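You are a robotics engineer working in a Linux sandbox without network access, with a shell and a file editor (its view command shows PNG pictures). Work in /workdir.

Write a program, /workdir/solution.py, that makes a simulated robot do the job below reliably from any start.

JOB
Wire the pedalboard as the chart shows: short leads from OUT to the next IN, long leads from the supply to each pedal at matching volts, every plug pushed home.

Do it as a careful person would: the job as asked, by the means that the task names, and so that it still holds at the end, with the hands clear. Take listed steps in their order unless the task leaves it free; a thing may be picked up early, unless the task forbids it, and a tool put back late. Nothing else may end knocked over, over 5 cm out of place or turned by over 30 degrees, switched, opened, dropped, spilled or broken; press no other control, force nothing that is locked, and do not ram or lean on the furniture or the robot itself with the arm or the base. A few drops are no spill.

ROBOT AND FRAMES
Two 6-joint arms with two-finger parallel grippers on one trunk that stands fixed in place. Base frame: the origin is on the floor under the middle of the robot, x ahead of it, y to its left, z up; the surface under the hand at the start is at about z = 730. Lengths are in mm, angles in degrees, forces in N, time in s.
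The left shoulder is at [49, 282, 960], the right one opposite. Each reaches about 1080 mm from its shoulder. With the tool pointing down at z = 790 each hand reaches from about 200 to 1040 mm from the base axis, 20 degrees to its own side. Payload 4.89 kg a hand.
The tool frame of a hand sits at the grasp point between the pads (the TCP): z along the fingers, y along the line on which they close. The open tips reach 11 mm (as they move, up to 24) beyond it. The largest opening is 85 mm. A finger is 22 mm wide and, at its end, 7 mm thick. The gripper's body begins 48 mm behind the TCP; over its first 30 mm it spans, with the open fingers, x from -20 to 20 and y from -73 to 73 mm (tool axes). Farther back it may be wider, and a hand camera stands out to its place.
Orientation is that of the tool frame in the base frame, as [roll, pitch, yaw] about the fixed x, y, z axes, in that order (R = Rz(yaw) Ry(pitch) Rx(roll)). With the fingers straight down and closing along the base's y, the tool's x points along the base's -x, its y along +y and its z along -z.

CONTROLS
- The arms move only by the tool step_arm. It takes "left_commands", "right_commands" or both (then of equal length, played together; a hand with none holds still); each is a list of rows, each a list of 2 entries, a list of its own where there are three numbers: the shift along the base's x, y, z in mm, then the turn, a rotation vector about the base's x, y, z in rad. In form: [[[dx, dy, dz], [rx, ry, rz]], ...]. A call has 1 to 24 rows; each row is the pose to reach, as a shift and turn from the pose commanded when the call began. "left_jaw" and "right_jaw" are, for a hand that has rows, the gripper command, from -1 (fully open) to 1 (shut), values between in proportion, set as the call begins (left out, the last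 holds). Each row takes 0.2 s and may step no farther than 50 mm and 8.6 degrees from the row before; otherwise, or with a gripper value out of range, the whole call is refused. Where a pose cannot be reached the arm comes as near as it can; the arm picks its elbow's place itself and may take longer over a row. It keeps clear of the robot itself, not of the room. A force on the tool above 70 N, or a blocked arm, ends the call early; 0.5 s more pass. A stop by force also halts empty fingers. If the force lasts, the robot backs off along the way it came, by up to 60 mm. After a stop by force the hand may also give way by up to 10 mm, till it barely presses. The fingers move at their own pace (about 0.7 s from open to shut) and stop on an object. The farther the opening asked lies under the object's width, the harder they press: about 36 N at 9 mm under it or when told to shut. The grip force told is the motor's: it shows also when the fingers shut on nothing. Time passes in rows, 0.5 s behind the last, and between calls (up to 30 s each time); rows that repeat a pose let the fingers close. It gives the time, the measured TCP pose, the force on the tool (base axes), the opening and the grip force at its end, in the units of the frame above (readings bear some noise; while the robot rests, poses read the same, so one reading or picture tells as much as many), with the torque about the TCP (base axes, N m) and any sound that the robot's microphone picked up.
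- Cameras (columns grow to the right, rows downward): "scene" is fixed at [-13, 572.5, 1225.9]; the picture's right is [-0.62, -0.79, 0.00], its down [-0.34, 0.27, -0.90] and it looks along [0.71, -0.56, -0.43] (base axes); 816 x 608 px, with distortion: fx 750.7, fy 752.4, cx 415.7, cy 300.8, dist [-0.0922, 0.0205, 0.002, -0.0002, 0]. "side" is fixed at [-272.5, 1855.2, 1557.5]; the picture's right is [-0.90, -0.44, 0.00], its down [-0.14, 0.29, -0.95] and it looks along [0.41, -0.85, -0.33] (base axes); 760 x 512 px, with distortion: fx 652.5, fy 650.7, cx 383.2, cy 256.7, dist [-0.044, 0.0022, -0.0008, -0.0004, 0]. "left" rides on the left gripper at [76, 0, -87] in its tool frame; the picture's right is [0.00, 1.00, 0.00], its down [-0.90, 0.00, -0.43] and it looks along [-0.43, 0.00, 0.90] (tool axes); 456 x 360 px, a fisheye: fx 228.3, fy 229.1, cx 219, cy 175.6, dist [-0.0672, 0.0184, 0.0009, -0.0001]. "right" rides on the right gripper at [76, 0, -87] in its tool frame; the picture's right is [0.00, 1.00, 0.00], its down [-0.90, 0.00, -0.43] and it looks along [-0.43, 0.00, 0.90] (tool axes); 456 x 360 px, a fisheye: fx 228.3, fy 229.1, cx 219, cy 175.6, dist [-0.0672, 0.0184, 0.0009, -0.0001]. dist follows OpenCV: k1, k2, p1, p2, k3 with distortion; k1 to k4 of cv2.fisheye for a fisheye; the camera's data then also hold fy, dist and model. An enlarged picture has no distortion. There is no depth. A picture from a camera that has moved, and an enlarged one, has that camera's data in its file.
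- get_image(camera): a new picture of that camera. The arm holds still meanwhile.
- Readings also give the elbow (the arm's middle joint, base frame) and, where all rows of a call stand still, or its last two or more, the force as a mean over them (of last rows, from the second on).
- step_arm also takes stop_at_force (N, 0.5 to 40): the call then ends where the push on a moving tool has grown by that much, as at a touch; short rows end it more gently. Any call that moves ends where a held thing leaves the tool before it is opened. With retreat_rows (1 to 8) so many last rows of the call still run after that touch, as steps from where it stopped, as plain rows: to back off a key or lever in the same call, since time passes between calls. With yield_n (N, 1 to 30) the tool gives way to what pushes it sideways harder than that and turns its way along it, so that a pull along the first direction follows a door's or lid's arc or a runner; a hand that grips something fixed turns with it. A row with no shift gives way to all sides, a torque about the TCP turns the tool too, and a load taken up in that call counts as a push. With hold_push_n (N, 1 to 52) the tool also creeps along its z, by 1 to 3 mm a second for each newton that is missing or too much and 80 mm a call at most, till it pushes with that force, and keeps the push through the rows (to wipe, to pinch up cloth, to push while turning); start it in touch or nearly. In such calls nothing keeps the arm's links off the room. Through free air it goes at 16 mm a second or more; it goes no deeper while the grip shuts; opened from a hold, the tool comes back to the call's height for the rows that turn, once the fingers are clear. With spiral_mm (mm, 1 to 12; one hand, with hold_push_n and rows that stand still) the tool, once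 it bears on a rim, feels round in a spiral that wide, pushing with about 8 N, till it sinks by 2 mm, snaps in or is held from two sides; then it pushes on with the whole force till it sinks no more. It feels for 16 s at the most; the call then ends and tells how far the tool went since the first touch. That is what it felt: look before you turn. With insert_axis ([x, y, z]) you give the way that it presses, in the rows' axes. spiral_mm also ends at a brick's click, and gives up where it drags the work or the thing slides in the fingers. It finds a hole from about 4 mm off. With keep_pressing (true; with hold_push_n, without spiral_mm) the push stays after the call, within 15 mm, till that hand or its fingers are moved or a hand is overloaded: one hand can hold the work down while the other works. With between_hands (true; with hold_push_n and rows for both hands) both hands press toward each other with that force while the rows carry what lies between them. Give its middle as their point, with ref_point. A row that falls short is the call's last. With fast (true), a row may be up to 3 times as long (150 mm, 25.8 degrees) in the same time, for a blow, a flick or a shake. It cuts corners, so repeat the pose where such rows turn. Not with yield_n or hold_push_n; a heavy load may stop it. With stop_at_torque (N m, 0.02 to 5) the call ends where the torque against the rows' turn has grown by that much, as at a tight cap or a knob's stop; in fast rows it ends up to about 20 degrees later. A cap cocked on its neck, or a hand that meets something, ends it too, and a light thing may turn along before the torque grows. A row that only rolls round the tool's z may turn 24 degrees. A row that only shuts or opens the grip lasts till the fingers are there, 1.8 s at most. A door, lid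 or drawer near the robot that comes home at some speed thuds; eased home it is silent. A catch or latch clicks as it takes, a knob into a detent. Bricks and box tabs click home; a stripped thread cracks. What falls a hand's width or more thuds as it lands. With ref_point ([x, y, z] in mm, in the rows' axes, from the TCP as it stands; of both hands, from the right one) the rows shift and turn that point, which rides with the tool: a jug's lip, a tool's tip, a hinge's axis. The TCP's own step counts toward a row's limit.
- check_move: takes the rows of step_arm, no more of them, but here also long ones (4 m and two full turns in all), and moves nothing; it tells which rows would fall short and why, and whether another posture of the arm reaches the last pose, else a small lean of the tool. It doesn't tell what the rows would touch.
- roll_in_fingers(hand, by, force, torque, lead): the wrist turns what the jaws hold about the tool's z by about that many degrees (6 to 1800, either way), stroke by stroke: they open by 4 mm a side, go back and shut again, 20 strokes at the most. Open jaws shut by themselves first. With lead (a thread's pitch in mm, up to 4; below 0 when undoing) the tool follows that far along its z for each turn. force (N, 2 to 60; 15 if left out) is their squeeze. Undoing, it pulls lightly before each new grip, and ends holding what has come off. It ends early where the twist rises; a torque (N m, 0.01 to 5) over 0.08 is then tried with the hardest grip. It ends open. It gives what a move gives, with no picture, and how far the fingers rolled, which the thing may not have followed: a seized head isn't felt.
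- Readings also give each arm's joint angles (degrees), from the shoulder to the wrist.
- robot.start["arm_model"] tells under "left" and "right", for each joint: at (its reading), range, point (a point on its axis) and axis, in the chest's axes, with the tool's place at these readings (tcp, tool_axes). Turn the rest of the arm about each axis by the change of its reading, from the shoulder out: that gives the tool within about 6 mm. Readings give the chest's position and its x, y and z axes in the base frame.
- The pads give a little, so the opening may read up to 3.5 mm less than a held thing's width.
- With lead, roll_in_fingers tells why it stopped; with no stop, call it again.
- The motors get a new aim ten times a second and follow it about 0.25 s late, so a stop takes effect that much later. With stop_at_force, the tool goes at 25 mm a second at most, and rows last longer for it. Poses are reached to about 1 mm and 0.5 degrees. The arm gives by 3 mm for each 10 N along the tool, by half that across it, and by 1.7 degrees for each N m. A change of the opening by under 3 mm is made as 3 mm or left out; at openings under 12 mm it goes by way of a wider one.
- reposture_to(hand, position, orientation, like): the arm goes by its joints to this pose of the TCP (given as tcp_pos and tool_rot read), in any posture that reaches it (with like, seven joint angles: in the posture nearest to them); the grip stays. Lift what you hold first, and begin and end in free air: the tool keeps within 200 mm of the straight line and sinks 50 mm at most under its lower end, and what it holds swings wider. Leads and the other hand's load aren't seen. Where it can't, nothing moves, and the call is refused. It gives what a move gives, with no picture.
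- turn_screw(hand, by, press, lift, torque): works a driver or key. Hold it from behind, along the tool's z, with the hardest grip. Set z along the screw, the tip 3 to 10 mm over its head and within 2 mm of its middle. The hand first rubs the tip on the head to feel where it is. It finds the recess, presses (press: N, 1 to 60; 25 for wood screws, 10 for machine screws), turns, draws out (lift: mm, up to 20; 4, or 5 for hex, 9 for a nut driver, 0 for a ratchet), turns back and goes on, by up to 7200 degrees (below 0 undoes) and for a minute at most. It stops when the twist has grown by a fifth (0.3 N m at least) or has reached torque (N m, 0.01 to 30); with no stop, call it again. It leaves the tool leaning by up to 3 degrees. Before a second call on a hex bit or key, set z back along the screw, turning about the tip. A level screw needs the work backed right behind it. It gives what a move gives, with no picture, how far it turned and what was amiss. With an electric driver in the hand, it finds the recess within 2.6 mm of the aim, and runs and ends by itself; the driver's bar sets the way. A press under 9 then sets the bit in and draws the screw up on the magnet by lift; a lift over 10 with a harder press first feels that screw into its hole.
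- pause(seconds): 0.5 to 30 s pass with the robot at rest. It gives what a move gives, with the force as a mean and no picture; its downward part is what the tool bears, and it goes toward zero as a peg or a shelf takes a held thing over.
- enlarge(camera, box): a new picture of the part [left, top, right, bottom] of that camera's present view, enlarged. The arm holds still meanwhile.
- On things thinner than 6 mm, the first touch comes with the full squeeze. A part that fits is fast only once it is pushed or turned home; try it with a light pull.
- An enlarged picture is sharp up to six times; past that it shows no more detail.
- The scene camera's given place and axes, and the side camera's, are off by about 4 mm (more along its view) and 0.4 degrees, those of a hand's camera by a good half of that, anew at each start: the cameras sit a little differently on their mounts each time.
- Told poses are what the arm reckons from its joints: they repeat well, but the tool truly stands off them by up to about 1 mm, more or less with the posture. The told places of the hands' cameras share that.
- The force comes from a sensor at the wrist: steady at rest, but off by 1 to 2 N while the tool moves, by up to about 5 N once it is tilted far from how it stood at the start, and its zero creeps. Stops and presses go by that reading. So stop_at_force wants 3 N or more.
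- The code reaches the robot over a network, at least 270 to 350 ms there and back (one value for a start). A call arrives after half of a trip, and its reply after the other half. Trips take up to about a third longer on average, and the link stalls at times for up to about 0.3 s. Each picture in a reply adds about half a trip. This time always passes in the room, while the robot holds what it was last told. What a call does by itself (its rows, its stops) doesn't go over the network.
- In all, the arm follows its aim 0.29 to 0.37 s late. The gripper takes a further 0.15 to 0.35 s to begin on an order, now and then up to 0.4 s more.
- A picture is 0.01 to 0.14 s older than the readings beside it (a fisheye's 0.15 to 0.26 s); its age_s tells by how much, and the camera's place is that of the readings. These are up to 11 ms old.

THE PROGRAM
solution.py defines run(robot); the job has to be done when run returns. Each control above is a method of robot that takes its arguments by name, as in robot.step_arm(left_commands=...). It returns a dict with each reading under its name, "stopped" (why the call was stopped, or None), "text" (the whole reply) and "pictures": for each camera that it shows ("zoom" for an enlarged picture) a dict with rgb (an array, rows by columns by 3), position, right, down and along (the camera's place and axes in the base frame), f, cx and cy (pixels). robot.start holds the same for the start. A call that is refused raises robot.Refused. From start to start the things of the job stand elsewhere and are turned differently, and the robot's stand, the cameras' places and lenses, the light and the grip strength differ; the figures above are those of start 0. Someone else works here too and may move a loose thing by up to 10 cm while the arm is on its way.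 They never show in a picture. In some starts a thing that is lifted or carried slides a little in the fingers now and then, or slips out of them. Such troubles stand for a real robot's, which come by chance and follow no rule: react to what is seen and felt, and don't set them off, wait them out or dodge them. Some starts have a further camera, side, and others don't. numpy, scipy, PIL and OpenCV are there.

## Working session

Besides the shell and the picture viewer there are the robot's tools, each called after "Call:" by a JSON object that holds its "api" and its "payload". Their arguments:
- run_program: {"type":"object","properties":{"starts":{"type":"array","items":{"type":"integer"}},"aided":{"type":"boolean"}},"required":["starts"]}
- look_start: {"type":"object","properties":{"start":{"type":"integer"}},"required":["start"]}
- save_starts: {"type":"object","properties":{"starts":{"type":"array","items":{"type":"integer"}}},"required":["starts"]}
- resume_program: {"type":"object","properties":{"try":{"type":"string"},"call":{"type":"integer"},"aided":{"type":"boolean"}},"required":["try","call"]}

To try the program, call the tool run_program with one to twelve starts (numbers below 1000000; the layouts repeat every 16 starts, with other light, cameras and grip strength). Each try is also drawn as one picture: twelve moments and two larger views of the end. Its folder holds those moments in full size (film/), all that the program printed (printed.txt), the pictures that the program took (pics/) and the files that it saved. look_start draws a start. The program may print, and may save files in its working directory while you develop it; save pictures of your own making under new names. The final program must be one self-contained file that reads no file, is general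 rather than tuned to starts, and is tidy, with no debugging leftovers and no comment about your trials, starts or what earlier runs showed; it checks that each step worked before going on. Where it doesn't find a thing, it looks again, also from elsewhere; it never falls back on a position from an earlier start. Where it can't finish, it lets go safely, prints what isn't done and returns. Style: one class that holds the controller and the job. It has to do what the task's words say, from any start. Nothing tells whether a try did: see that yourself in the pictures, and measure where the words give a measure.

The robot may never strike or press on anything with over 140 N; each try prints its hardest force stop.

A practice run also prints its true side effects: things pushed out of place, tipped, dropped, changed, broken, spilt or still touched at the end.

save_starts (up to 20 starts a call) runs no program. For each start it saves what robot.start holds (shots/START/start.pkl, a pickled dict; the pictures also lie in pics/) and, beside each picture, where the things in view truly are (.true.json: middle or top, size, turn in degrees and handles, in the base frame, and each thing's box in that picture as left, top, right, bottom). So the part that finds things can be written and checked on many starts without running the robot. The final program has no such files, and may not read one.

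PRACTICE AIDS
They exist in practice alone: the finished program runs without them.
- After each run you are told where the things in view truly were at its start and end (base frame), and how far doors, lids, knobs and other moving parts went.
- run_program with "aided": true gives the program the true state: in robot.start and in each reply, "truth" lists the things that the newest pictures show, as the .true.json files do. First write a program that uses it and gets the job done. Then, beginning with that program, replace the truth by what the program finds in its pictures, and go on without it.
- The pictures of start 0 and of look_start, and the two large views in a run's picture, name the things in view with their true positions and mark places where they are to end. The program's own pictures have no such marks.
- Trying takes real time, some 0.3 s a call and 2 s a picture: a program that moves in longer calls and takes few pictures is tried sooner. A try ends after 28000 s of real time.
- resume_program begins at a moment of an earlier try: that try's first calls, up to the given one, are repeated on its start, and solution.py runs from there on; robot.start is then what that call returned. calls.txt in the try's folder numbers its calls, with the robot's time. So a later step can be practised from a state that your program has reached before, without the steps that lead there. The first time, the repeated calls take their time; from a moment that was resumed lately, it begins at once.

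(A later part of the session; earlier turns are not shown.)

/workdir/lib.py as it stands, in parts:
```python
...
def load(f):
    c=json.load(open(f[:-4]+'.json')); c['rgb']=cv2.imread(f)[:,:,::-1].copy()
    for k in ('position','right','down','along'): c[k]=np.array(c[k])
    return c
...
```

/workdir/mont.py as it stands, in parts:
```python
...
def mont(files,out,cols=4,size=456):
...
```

View /workdir/v/m.png

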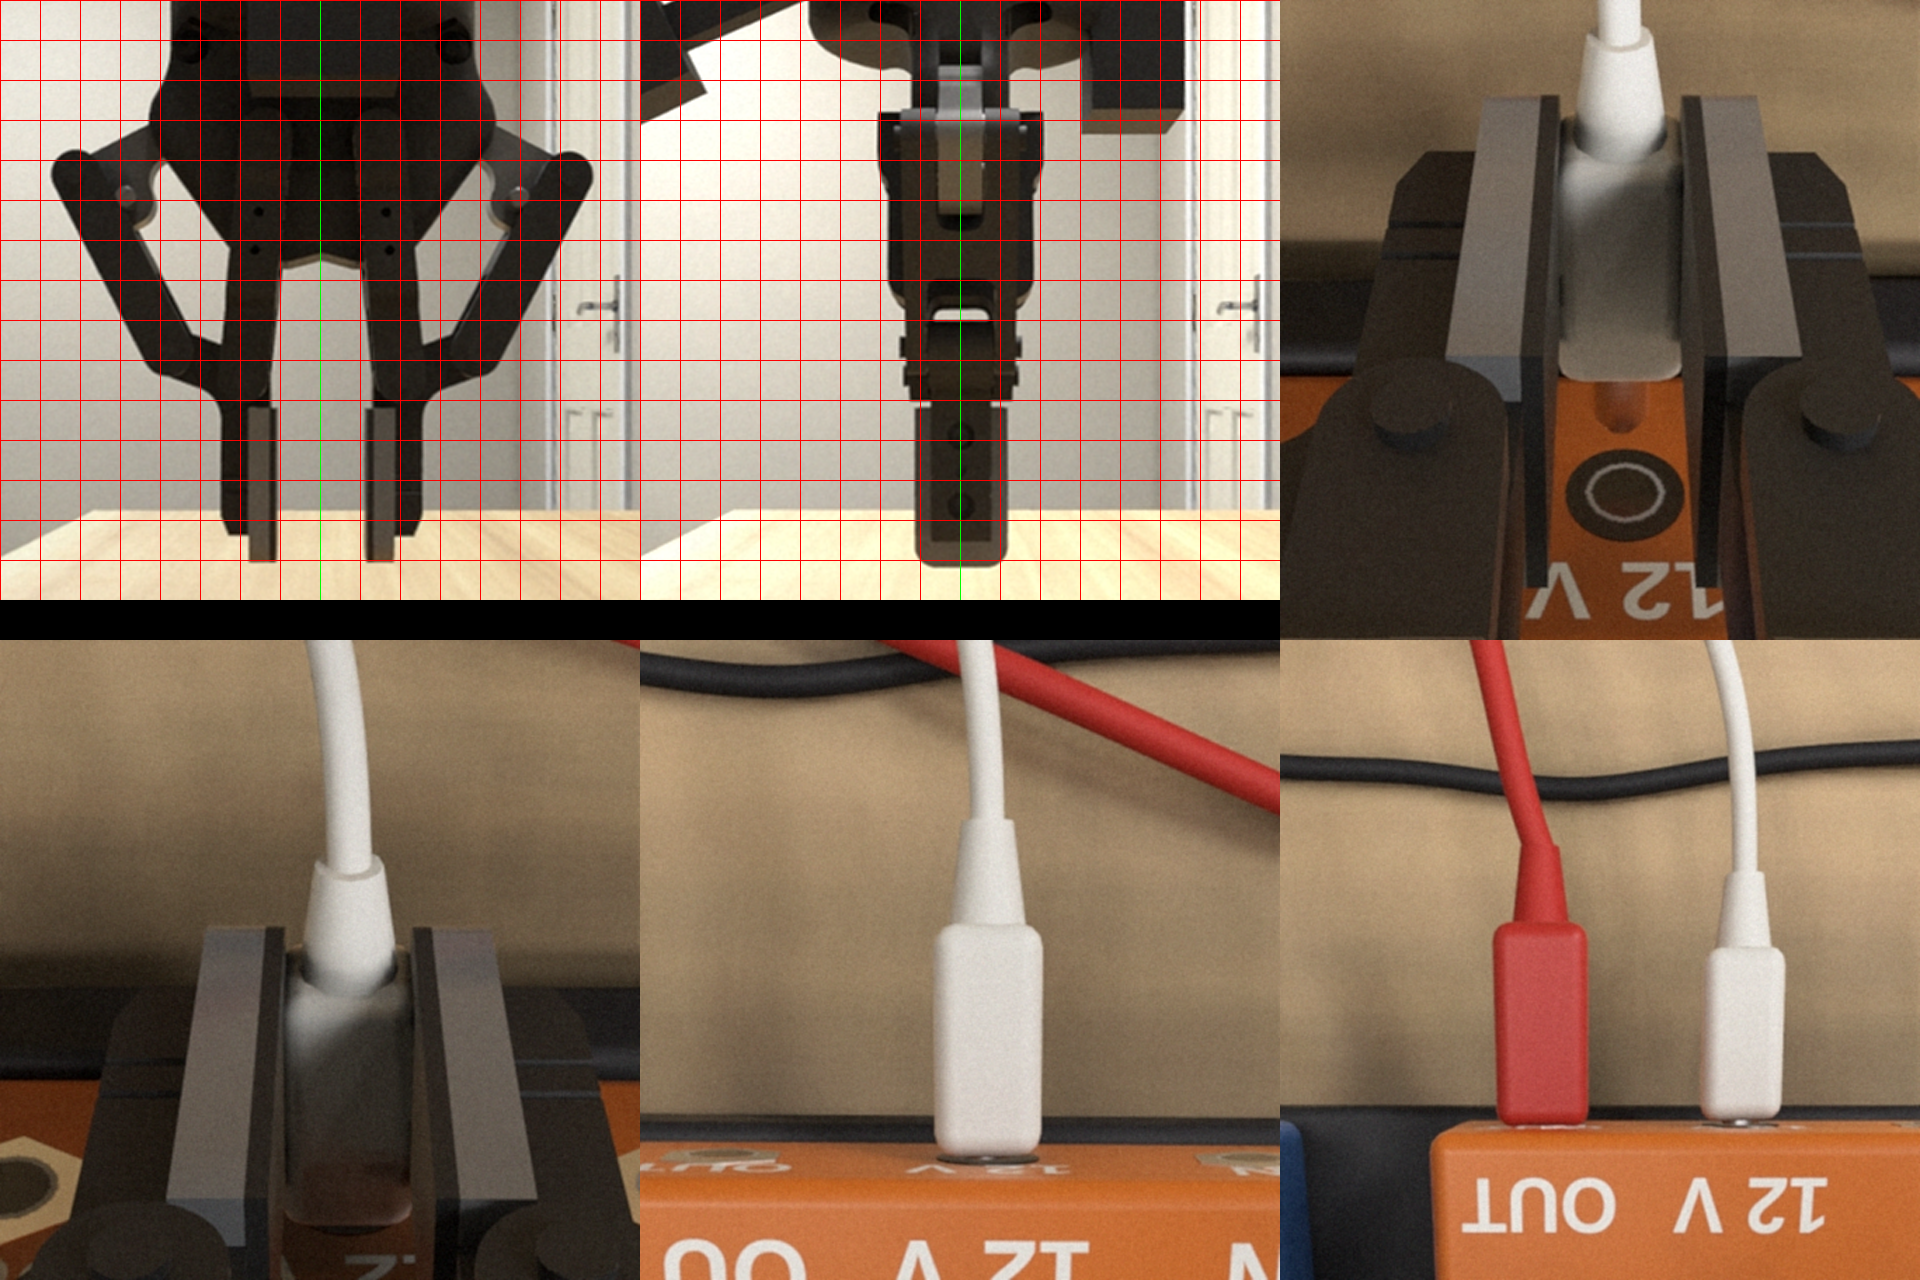

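```bash
cd /workdir; ls; cat lib.py; cat base.py; cat mont.py
```

```text
base.py
exp.py
lib.py
mont.py
pics
runs
shots
solution.py
start0
t1.py
t2.py
t3.py
t4.py
t5.py
v
import numpy as np, cv2, pickle, json, glob
def project(c,P):
    P=np.asarray(P,float); d=P-np.asarray(c['position'])
    x,y,z=d@np.asarray(c['right']),d@np.asarray(c['down']),d@np.asarray(c['along'])
    m=c.get('model')
    if m=='fisheye':
        r=np.hypot(x,y)+1e-9; t=np.arctan2(r,z); k=c['dist']; t2=t*t
        s=t*(1+t2*(k[0]+t2*(k[1]+t2*(k[2]+t2*k[3]))))/r; u,v=x*s,y*s
    else:
        u,v=x/z,y/z
        if m=='radial':
            k1,k2,p1,p2,k3=c['dist']; r2=u*u+v*v; g=1+r2*(k1+r2*(k2+r2*k3))
            u,v=u*g+2*p1*u*v+p2*(r2+2*u*u), v*g+p1*(r2+2*v*v)+2*p2*u*v
    return np.stack([c['f']*u+c['cx'],c.get('fy',c['f'])*v+c['cy']],-1)
def ray(c,uv):
    u=(uv[0]-c['cx'])/c['f']; v=(uv[1]-c['cy'])/c.get('fy',c['f'])
    d=np.asarray(c['right'])*u+np.asarray(c['down'])*v+np.asarray(c['along'])
    return d/np.linalg.norm(d)
def tri(obs):
    A=np.zeros((3,3));b=np.zeros(3)
    for c,uv in obs:
        d=ray(c,uv); M=np.eye(3)-np.outer(d,d); A+=M;b+=M@np.asarray(c['position'])
    return np.linalg.solve(A,b)
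def rect(c,o,ex,ey,w,h):
    i,j=np.meshgrid(np.arange(w),np.arange(h))
    P=np.asarray(o,float)+i[...,None]*np.asarray(ex,float)+j[...,None]*np.asarray(ey,float)
    uv=project(c,P).astype(np.float32)
    return cv2.remap(c['rgb'],uv[...,0],uv[...,1],cv2.INTER_CUBIC)
def load(f):
    c=json.load(open(f[:-4]+'.json')); c['rgb']=cv2.imread(f)[:,:,::-1].copy()
    for k in ('position','right','down','along'): c[k]=np.array(c[k])
    return c
def save(f,im): cv2.imwrite(f,im[:,:,::-1] if im.ndim==3 else im)
import numpy as np, pickle, time, cv2
from scipy.spatial.transform import Rotation as Rot

def R_of(rpy): return Rot.from_euler('xyz', rpy, degrees=True).as_matrix()
DOWN=np.diag([-1.,1,-1])
def Rz(a): return Rot.from_euler('z',a,degrees=True).as_matrix()
def Ry(a): return Rot.from_euler('y',a,degrees=True).as_matrix()
def Rx(a): return Rot.from_euler('x',a,degrees=True).as_matrix()
def project(c,P):
    P=np.asarray(P,float); d=P-np.asarray(c['position'])
    x,y,z=d@np.asarray(c['right']),d@np.asarray(c['down']),d@np.asarray(c['along'])
    m=c.get('model')
    if m=='fisheye':
        r=np.hypot(x,y)+1e-9; t=np.arctan2(r,z); k=c['dist']; t2=t*t
        s=t*(1+t2*(k[0]+t2*(k[1]+t2*(k[2]+t2*k[3]))))/r; u,v=x*s,y*s
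    else:
        u,v=x/z,y/z
        if m=='radial':
            k1,k2,p1,p2,k3=c['dist']; r2=u*u+v*v; g=1+r2*(k1+r2*(k2+r2*k3))
            u,v=u*g+2*p1*u*v+p2*(r2+2*u*u), v*g+p1*(r2+2*v*v)+2*p2*u*v
    return np.stack([c['f']*u+c['cx'],c.get('fy',c['f'])*v+c['cy']],-1)
def LOG(*a):
    with open('log.txt','a') as f: print(*a,file=f)
def J(gap): return 1-2*gap/85
class C:
    def __init__(s, robot):
        s.r=robot; s.last=robot.start; s.n=0; s.log=[]
        s.cmd={h:(np.array(robot.start[h+'_tcp_pos']),R_of(robot.start[h+'_tool_rot'])) for h in ('left','right')}
        s.cam=dict(robot.start['pictures'])
    def move(s,h,p,R=None,jaw=None,step=40,hold=0,**kw):
        p0,R0=s.cmd[h]; p=np.array(p,float)
        if R is None: R=R0
        rv=Rot.from_matrix(R@R0.T).as_rotvec()
        n=max(1,int(np.ceil(max(np.linalg.norm(p-p0)/step,np.degrees(np.linalg.norm(rv))/8))))
        n=min(n,24-hold)
        rows=[[((p-p0)*(i+1)/n).tolist(),(rv*(i+1)/n).tolist()] for i in range(n)]
        rows+=[rows[-1]]*hold
        a={h+'_commands':rows}
        if jaw is not None: a[h+'_jaw']=jaw
        o=s.last=s.r.step_arm(**a,**kw); s.cmd[h]=(p,R)
        if o['stopped']: s.cmd[h]=(np.array(o[h+'_tcp_pos']),R)
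        extra={k:v for k,v in o.items() if not k.startswith(('left','right','chest')) and k not in('text','pictures','truth','time_s','stopped')}
        LOG('move',h,p.round(1),'->',o[h+'_tcp_pos'],o[h+'_tool_rot'],'F',o[h+'_force'],'M',o[h+'_moment'],'gap',o[h+'_finger_gap'],o[h+'_gripper_force'],o['stopped'],extra)
        return o
    def pose(s,h): return np.array(s.last[h+'_tcp_pos']),R_of(s.last[h+'_tool_rot'])
    def pic(s,h,box=None,tag=''):
        o=s.r.get_image(camera=h) if box is None else s.r.enlarge(camera=h,box=[int(b) for b in box])
        c=o['pictures'][h if box is None else 'zoom']
        if box is None: s.cam[h]=c
        s.log.append(dict(cam=h,tag=tag,pic=c,truth=o.get('truth'),last={k:v for k,v in s.last.items() if k not in('pictures','text')}))
        return o
    def zoom(s,h,P,half,tag=''):
        if h in('left','right'):
            p,R=s.pose(h); c0=s.r.start['pictures'][h]; p0=np.array(s.r.start[h+'_tcp_pos']); D=R@R_of(s.r.start[h+'_tool_rot']).T
            c=dict(c0,position=p+D@(c0['position']-p0),right=D@c0['right'],down=D@c0['down'],along=D@c0['along'])
        else: c=s.cam[h]
        u,v=project(c,P); H,W=c['rgb'].shape[:2]
        u=np.clip(u,half,W-half); v=np.clip(v,half,H-half)
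        return s.pic(h,[u-half,v-half,u+half,v+half],tag)
    def dump(s): pickle.dump(s.log,open('log.pkl','wb'))
import sys, cv2, numpy as np
def mont(files,out,cols=4,size=456):
    ims=[]
    for f in files:
        im=cv2.imread(f) if isinstance(f,str) else f
        s=size/max(im.shape[:2]); im=cv2.resize(im,None,fx=s,fy=s,interpolation=cv2.INTER_AREA if s<1 else cv2.INTER_CUBIC)
        c=np.zeros((size,size,3),np.uint8); c[:im.shape[0],:im.shape[1]]=im[:size,:size]
        if isinstance(f,str): cv2.putText(c,f.split('/')[-1][:-4],(4,14),0,0.5,(0,0,255),1)
        ims.append(c)
    while len(ims)%cols: ims.append(np.zeros_like(ims[0]))
    cv2.imwrite(out,np.vstack([np.hstack(ims[i:i+cols]) for i in range(0,len(ims),cols)]))
if __name__=='__main__':
    mont(sys.argv[4:],sys.argv[1],int(sys.argv[2]),int(sys.argv[3]))
```

```bash
cd /workdir; cat exp.py; cat t4.py; ls runs; ls shots/0 shots/0/pics; cat shots/0/pics/*left*.true.json | head -150
```

```text
def plugs(truth,col):
    lead=[t for t in truth if t['name'].startswith(col) and t['name'].endswith('lead')]
    out=[]
    for t in truth:
        if t['name'].startswith(col) and t['name'].endswith('plug') and lead:
            c=np.array(t['centre']); ends=np.array(lead[0]['corners']); e=ends[np.argmin(np.linalg.norm(ends-c,axis=1))]
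            d=c-e; out.append((c,d/np.linalg.norm(d),t))
    return out
def run(robot):
    c=C(robot); h='left'; T=robot.start['truth']
    c.move('right',[480,-250,950],DOWN,jaw=-1)
    c.move(h,[480,200,830],Rz(-90)@DOWN,jaw=J(22),hold=2)
    c.move('right',[480,-40,850],Rz(90)@Ry(-50)@DOWN,hold=2)
    c.zoom('right',[480,200,865],60,'outline y')
    c.move(h,[480,200,830],DOWN,hold=2)
    c.zoom('right',[480,200,865],60,'outline x')
    c.move('right',[480,-400,980],DOWN)
    # power plug into DRIVE's socket
    P,e,t=max(plugs(T,'white'),key=lambda p:p[0][1])
    a=np.degrees(np.arctan2(e[1],e[0])); g=P-4*e; R=Rz(a)@DOWN
    c.move(h,[g[0],g[1],790],R,jaw=J(22),hold=1)
    c.move(h,[g[0],g[1],755.5],R,hold=1)
    c.move(h,[g[0],g[1],755.5],R,jaw=1,hold=3)
    c.move(h,[g[0],g[1],800],R)
    z=755.5+35
    c.move(h,[724-26-8,211.7,z],DOWN,hold=1)
    S=np.array([724,211.7,771.])
    c.zoom(h,S-[25,0,0],45,'pre')
    for x in np.arange(724-26-1,724-16+10,1.0):
        o=c.move(h,[x,211.7,z],DOWN,hold=2)
        if abs(o['left_force'][0])>30: break
    LOG([(p[0],p[2]) for p in plugs(c.zoom(h,S-[25,0,0],45,'in')['truth'],'white')])
    x=c.cmd[h][0][0]
    for k in range(14):
        o=c.move(h,[x-k-1,211.7,z],DOWN,hold=2)
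        if o['left_force'][0]>5: break
    c.move(h,[o['left_tcp_pos'][0],211.7,z],DOWN,jaw=J(20),hold=2)
    c.move(h,c.cmd[h][0]+[0,0,60])
    c.move(h,[780,211.7,880]);     o=c.zoom(h,S-[15,0,0],35,'top'); LOG([(p[0],p[2]) for p in plugs(o['truth'],'white')])
    # patch plug with hold_push
    P,e,t=max(plugs(T,'red'),key=lambda p:p[0][1])
    a=np.degrees(np.arctan2(e[1],e[0])); g=P-12*e; R=Rz(a)@DOWN
    c.move(h,[g[0],g[1],850],R,jaw=J(24),hold=1)
    c.move(h,[g[0],g[1],755.5],R,hold=1)
    c.move(h,[g[0],g[1],755.5],R,jaw=1,hold=3)
    c.move(h,[g[0],g[1],820],R)
    c.move(h,[620,280,820],Rz(45)@DOWN)
    z=755.5+34
    c.move(h,[724-46-8,181.7+3,z+2.5],DOWN,hold=1)
    o=c.move(h,[724-46+4,181.7+3,z+2.5],DOWN,step=1,stop_at_force=5)
    o=robot.step_arm(left_commands=[[[0,0,0],[0,0,0]]]*5,hold_push_n=28,spiral_mm=5,insert_axis=[1,0,0]); LOG(o['text'])
    o=robot.step_arm(left_commands=[[[0,0,0],[0,0,0]]]*10,hold_push_n=28,insert_axis=[1,0,0]); LOG(o['text'])
    c.last=o; c.cmd[h]=(np.array(o['left_tcp_pos']),DOWN)
    o=c.move(h,c.cmd[h][0],jaw=J(22),hold=2)
    c.move(h,c.cmd[h][0]+[0,0,60])
    c.move(h,[780,190,880]);     o=c.zoom(h,S-[15,20,0],45,'top'); LOG([(p[0],p[2]) for p in plugs(o['truth'],'red')])
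    c.dump()
from lib import *
from scipy.optimize import least_squares
from scipy.spatial.transform import Rotation as Rot
L=pickle.load(open('runs/003_start0/log.pkl','rb'))
SOCK=[(y+d,k) for y in (120,0,-120) for d,k in ((30,'j'),(0,'p'),(-30,'j'))]+[(-255+d,'p') for d in (35,0,-35)]
s=0.2
def templ(k):
    r=np.hypot(*np.mgrid[-35:36,-35:36])*s
    if k=='j': return (r>4.1).astype(np.float32),(r<6.2).astype(np.float32)
    return (np.exp(-((r-3.2)/.4)**2)+1.0*(r>5.8)).astype(np.float32),(r<6.8).astype(np.float32)
obs=[]
for n,l in enumerate(L[:16]):
    c=l['pic']
    for i,(y,k) in enumerate(SOCK):
        P=np.array([724,93+y,771.]); uv=project(c,P)
        if uv.min()<45 or uv.max()>411: continue
        d=P-c['position']
        if d[0]/np.linalg.norm(d)<0.45: continue
        im=rect(c,P+[0,12,12],[0,-s,0],[0,0,-s],121,121).astype(np.float32).mean(2)
        t,m=templ(k); t=cv2.GaussianBlur(t,(0,0),1)
        sc=cv2.GaussianBlur(cv2.matchTemplate(im,t,cv2.TM_CCOEFF_NORMED,mask=m),(0,0),0.7)
        j,ii=np.unravel_index(sc.argmax(),sc.shape)
        if sc.max()<0.6 or min(j,ii)<1 or max(j,ii)>49: print('low',n,i,sc.max()); continue
        sub=lambda a,b,c_:0.5*(a-c_)/(a-2*b+c_)
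        Q=P+[0,-(ii+sub(*sc[j,ii-1:ii+2])-25)*s,-(j+sub(*sc[j-1:j+2,ii])-25)*s]
        obs.append((n,i,project(c,Q),sc.max()))
print(len(obs),np.round([o[3] for o in obs],2))
def cam(c,p):
    A=np.array([c['right'],c['down'],c['along']]); B=Rot.from_rotvec(p[3:6]).as_matrix()@A
    return dict(c,position=c['position']+p[:3]@A,right=B[0],down=B[1],along=B[2])
def fit(obs):
    def res(p):
        r=[]
        for n,i,uv,_ in obs:
            y=SOCK[i][0]+(p[10] if i>8 else 0); P=p[6:9]+y*np.array([-np.sin(p[9]),np.cos(p[9]),0])
            c=cam(L[n]['pic'],p); r+=list((project(c,P)-uv)*np.linalg.norm(P-c['position'])/c['f']/0.3)
        return np.r_[r,p[:3]/2.5,p[3:6]/0.005,p[10]/3]
    o=least_squares(res,np.r_[np.zeros(6),724,93,771,0,0],x_scale=[1,1,1,.01,.01,.01,1,1,1,.01,1]); p=o.x
    print('mount',p[:3].round(2),np.degrees(p[3:6]).round(2),'board',p[6:9].round(2),np.degrees(p[9]).round(2),p[10].round(2),'rms',(o.fun[:-7].std()*.3).round(3), np.sqrt(np.diag(np.linalg.inv(o.jac.T@o.jac)))[[0,1,2,6,7,8]].round(2))
fit(obs)
for g in range(4): fit([o for o in obs if o[0]//4==g])
002_start0
003_start0
004_start0
005_start1
005_start10
005_start11
005_start12
005_start2
005_start3
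005_start4
005_start5
005_start6
005_start7
005_start8
005_start9
006_start0
shots/0:
pics
start.pkl

shots/0/pics:
000_left.json
000_left.png
000_left.true.json
000_right.json
000_right.png
000_right.true.json
000_scene.json
000_scene.png
000_scene.true.json
000_side.json
000_side.png
000_side.true.json
{"time_s": 0.0, "things": [{"name": "red patch lead", "centre": [682.0, 245.0, 736.0], "corners": [[649.0, 167.0, 737.0], [649.0, 167.0, 737.0], [706.0, 327.0, 737.0], [706.0, 327.0, 737.0]], "top_z": 739.0, "box": [180, 186, 253, 211]}, {"name": "red patch plug", "centre": [716.0, 358.0, 737.0], "size": [14.0, 14.0, 68.0], "yaw": 162.0, "tilt": 90, "foot_top_z": [730.0, 744.0], "box": [253, 206, 280, 219]}, {"name": "red patch plug", "centre": [638.0, 135.0, 737.0], "size": [14.0, 14.0, 68.0], "yaw": -20.0, "tilt": 90, "foot_top_z": [730.0, 744.0], "box": [149, 176, 180, 189]}, {"name": "purple patch lead", "centre": [713.0, -199.0, 733.0], "corners": [[706.0, -114.0, 737.0], [721.0, -284.0, 737.0], [721.0, -284.0, 737.0], [706.0, -114.0, 737.0]], "top_z": 737.0, "box": [40, 199, 78, 209]}, {"name": "purple patch plug", "centre": [705.0, -81.0, 737.0], "size": [14.0, 14.0, 68.0], "yaw": 99.0, "tilt": 90, "foot_top_z": [730.0, 744.0], "box": [78, 200, 98, 208]}, {"name": "purple patch plug", "centre": [725.0, -316.0, 737.0], "size": [14.0, 14.0, 68.0], "yaw": 104.0, "tilt": 90, "foot_top_z": [730.0, 744.0], "box": [28, 201, 41, 209]}, {"name": "black power lead", "centre": [677.0, 59.0, 732.0], "corners": [[666.0, 284.0, 736.0], [689.0, -166.0, 736.0], [689.0, -166.0, 736.0], [666.0, 284.0, 736.0]], "top_z": 736.0, "box": [63, 189, 234, 203]}, {"name": "black power plug", "centre": [666.0, 305.0, 736.0], "size": [12.0, 12.0, 44.0], "yaw": -85.0, "tilt": 90, "foot_top_z":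 [730.0, 742.0], "box": [234, 191, 254, 198]}, {"name": "black power plug", "centre": [689.0, -186.0, 736.0], "size": [12.0, 12.0, 44.0], "yaw": -78.0, "tilt": 90, "foot_top_z": [730.0, 742.0], "box": [53, 194, 63, 200]}, {"name": "white power lead", "centre": [618.0, 39.0, 732.0], "corners": [[604.0, -185.0, 736.0], [604.0, -185.0, 736.0], [632.0, 264.0, 736.0], [632.0, 264.0, 736.0]], "top_z": 736.0, "box": [50, 165, 224, 180]}, {"name": "white power plug", "centre": [633.0, 285.0, 736.0], "size": [12.0, 12.0, 44.0], "yaw": 85.0, "tilt": 90, "foot_top_z": [730.0, 742.0], "box": [224, 176, 246, 184]}, {"name": "white power plug", "centre": [603.0, -206.0, 736.0], "size": [12.0, 12.0, 44.0], "yaw": 78.0, "tilt": 90, "foot_top_z": [730.0, 742.0], "box": [40, 165, 50, 170]}, {"name": "yellow power lead", "centre": [537.0, 121.0, 732.0], "corners": [[484.0, -97.0, 736.0], [484.0, -97.0, 736.0], [591.0, 340.0, 736.0], [591.0, 340.0, 736.0]], "top_z": 736.0, "box": [61, 106, 264, 165]}, {"name": "yellow power plug", "centre": [596.0, 360.0, 736.0], "size": [12.0, 12.0, 44.0], "yaw": 76.0, "tilt": 90, "foot_top_z": [730.0, 742.0], "box": [264, 159, 283, 168]}, {"name": "yellow power plug", "centre": [479.0, -117.0, 736.0], "size": [12.0, 12.0, 44.0], "yaw": 94.0, "tilt": 90, "foot_top_z": [730.0, 742.0], "box": [51, 112, 66, 123]}]}
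```

View /workdir/start0/pics/000_scene.png

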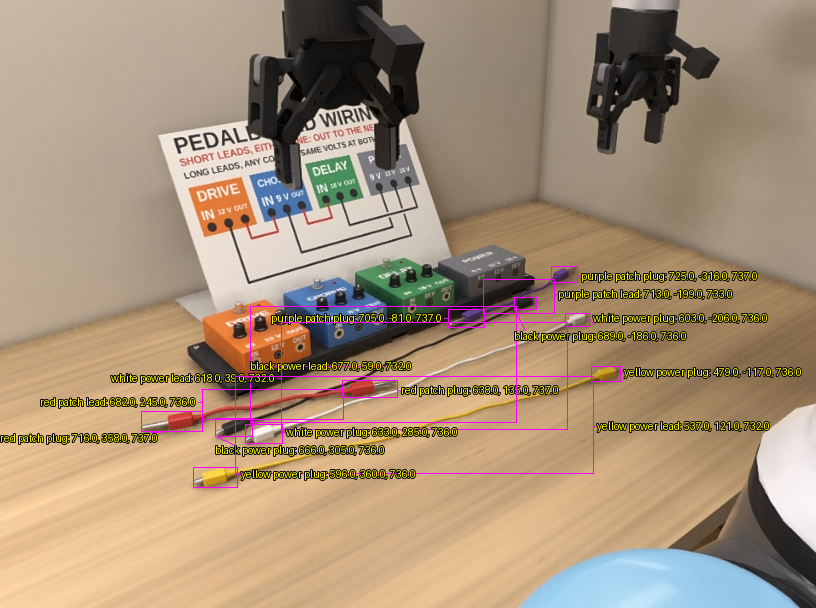

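```bash
cd /workdir; ls runs/005_start3/pics | head -50; python3 -c "
from mont import mont
import glob
mont([f'shots/{i}/pics/000_left.png' for i in range(0,8)]+[f'shots/{i}/pics/000_right.png' for i in range(0,4)],'v/m1.png',4,456)
"
```

```text
000_left.json
000_left.png
000_right.json
000_right.png
000_scene.json
000_scene.png
000_side.json
000_side.png
003_left.json
003_left.png
004_zoom.json
004_zoom.png
005_zoom.json
005_zoom.png
007_right.json
007_right.png
008_zoom.json
008_zoom.png
009_zoom.json
009_zoom.png
013_zoom.json
013_zoom.png
015_zoom.json
015_zoom.png
017_zoom.json
017_zoom.png
020_zoom.json
020_zoom.png
022_zoom.json
022_zoom.png
026_zoom.json
026_zoom.png
028_zoom.json
028_zoom.png
031_zoom.json
031_zoom.png
033_zoom.json
033_zoom.png
036_zoom.json
036_zoom.png
038_zoom.json
038_zoom.png
041_zoom.json
041_zoom.png
043_zoom.json
043_zoom.png
046_zoom.json
046_zoom.png
048_zoom.json
048_zoom.png
```

View /workdir/v/m1.png

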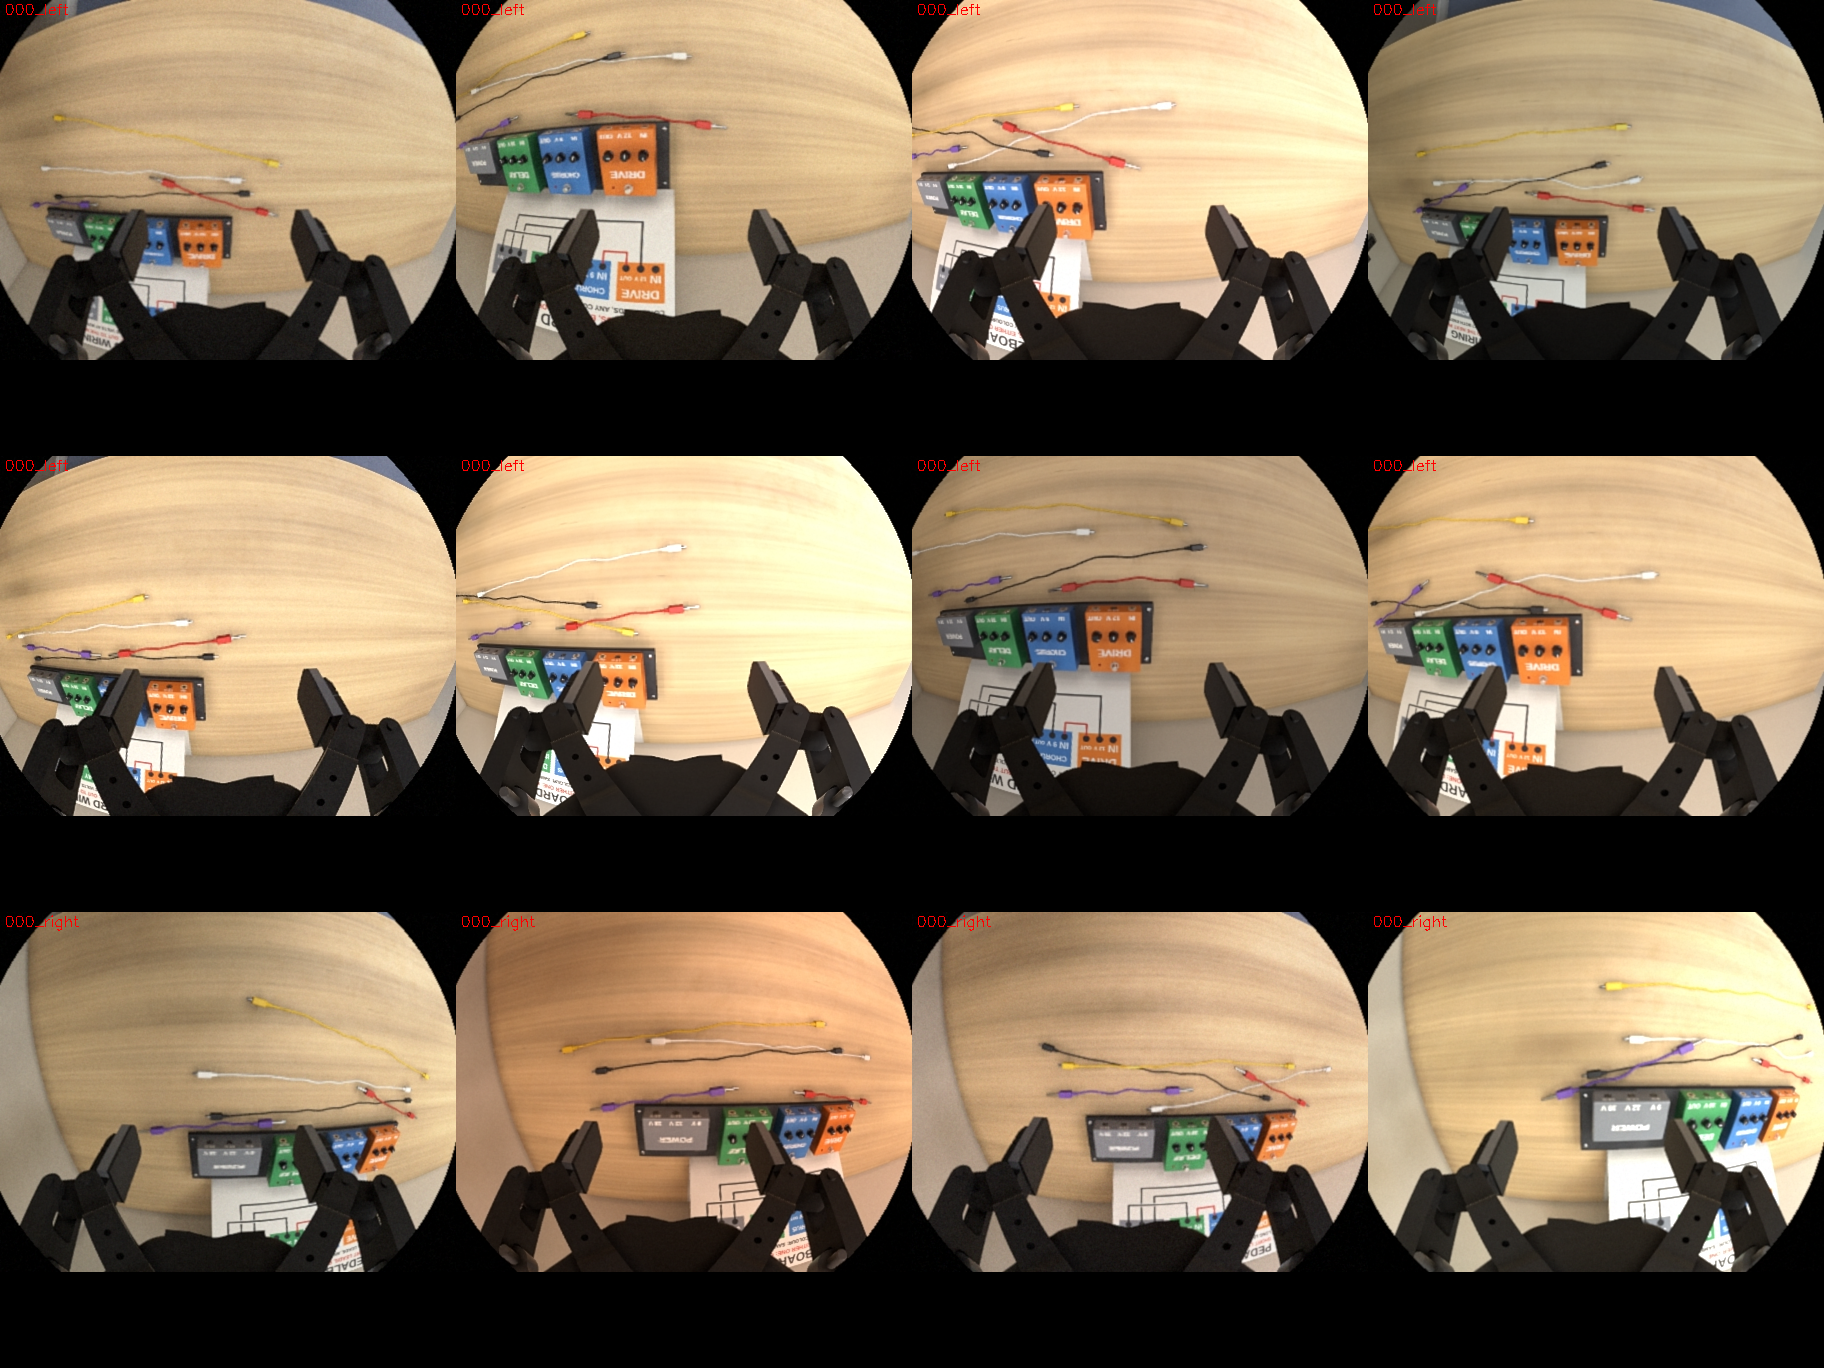

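```bash
cd /workdir; python3 -c "
import pickle,cv2,numpy as np
from mont import mont
ims=[]
for s in (1,2,3,6):
    L=pickle.load(open(f'runs/005_start{s}/log.pkl','rb'))
    if s==1: print([(i,l['cam'],l['tag']) for i,l in enumerate(L)])
    ims+=[l['pic']['rgb'][:,:,::-1].copy() for l in L[11:15]]
mont(ims,'v/m2.png',4,400)
L=pickle.load(open('runs/006_start0/log.pkl','rb'))
M=pickle.load(open('runs/004_start0/log.pkl','rb'))
print([(i,l['cam'],l['tag']) for i,l in enumerate(M)])
mont([l['pic']['rgb'][:,:,::-1].copy() for l in L[:3]+[m for m in M if m['cam']=='right'][:1]],'v/m3.png',4,456)
"
```

```text
[(0, 'left', 'survey'), (1, 'left', 'survey'), (2, 'left', 'survey'), (3, 'right', 'survey'), (4, 'right', 'survey'), (5, 'right', 'survey'), (6, 'left', 'top black'), (7, 'left', 'top white'), (8, 'left', 'top red'), (9, 'left', 'top yellow'), (10, 'left', 'hover'), (11, 'left', 'hand'), (12, 'left', 'hand'), (13, 'left', 'hand'), (14, 'left', 'hand'), (15, 'left', 'hand'), (16, 'left', 'hand'), (17, 'left', 'hand'), (18, 'left', 'hand'), (19, 'left', 'hand'), (20, 'left', 'hand')]
[(0, 'left', 'hover'), (1, 'left', 'down'), (2, 'left', 'grip'), (3, 'scene', ''), (4, 'left', 'pre'), (5, 'scene', 'pre'), (6, 'scene', ''), (7, 'right', ''), (8, 'right', 'side'), (9, 'right', 'side in'), (10, 'left', 'in'), (11, 'right', 'side released'), (12, 'left', 'released'), (13, 'scene', '')]
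```

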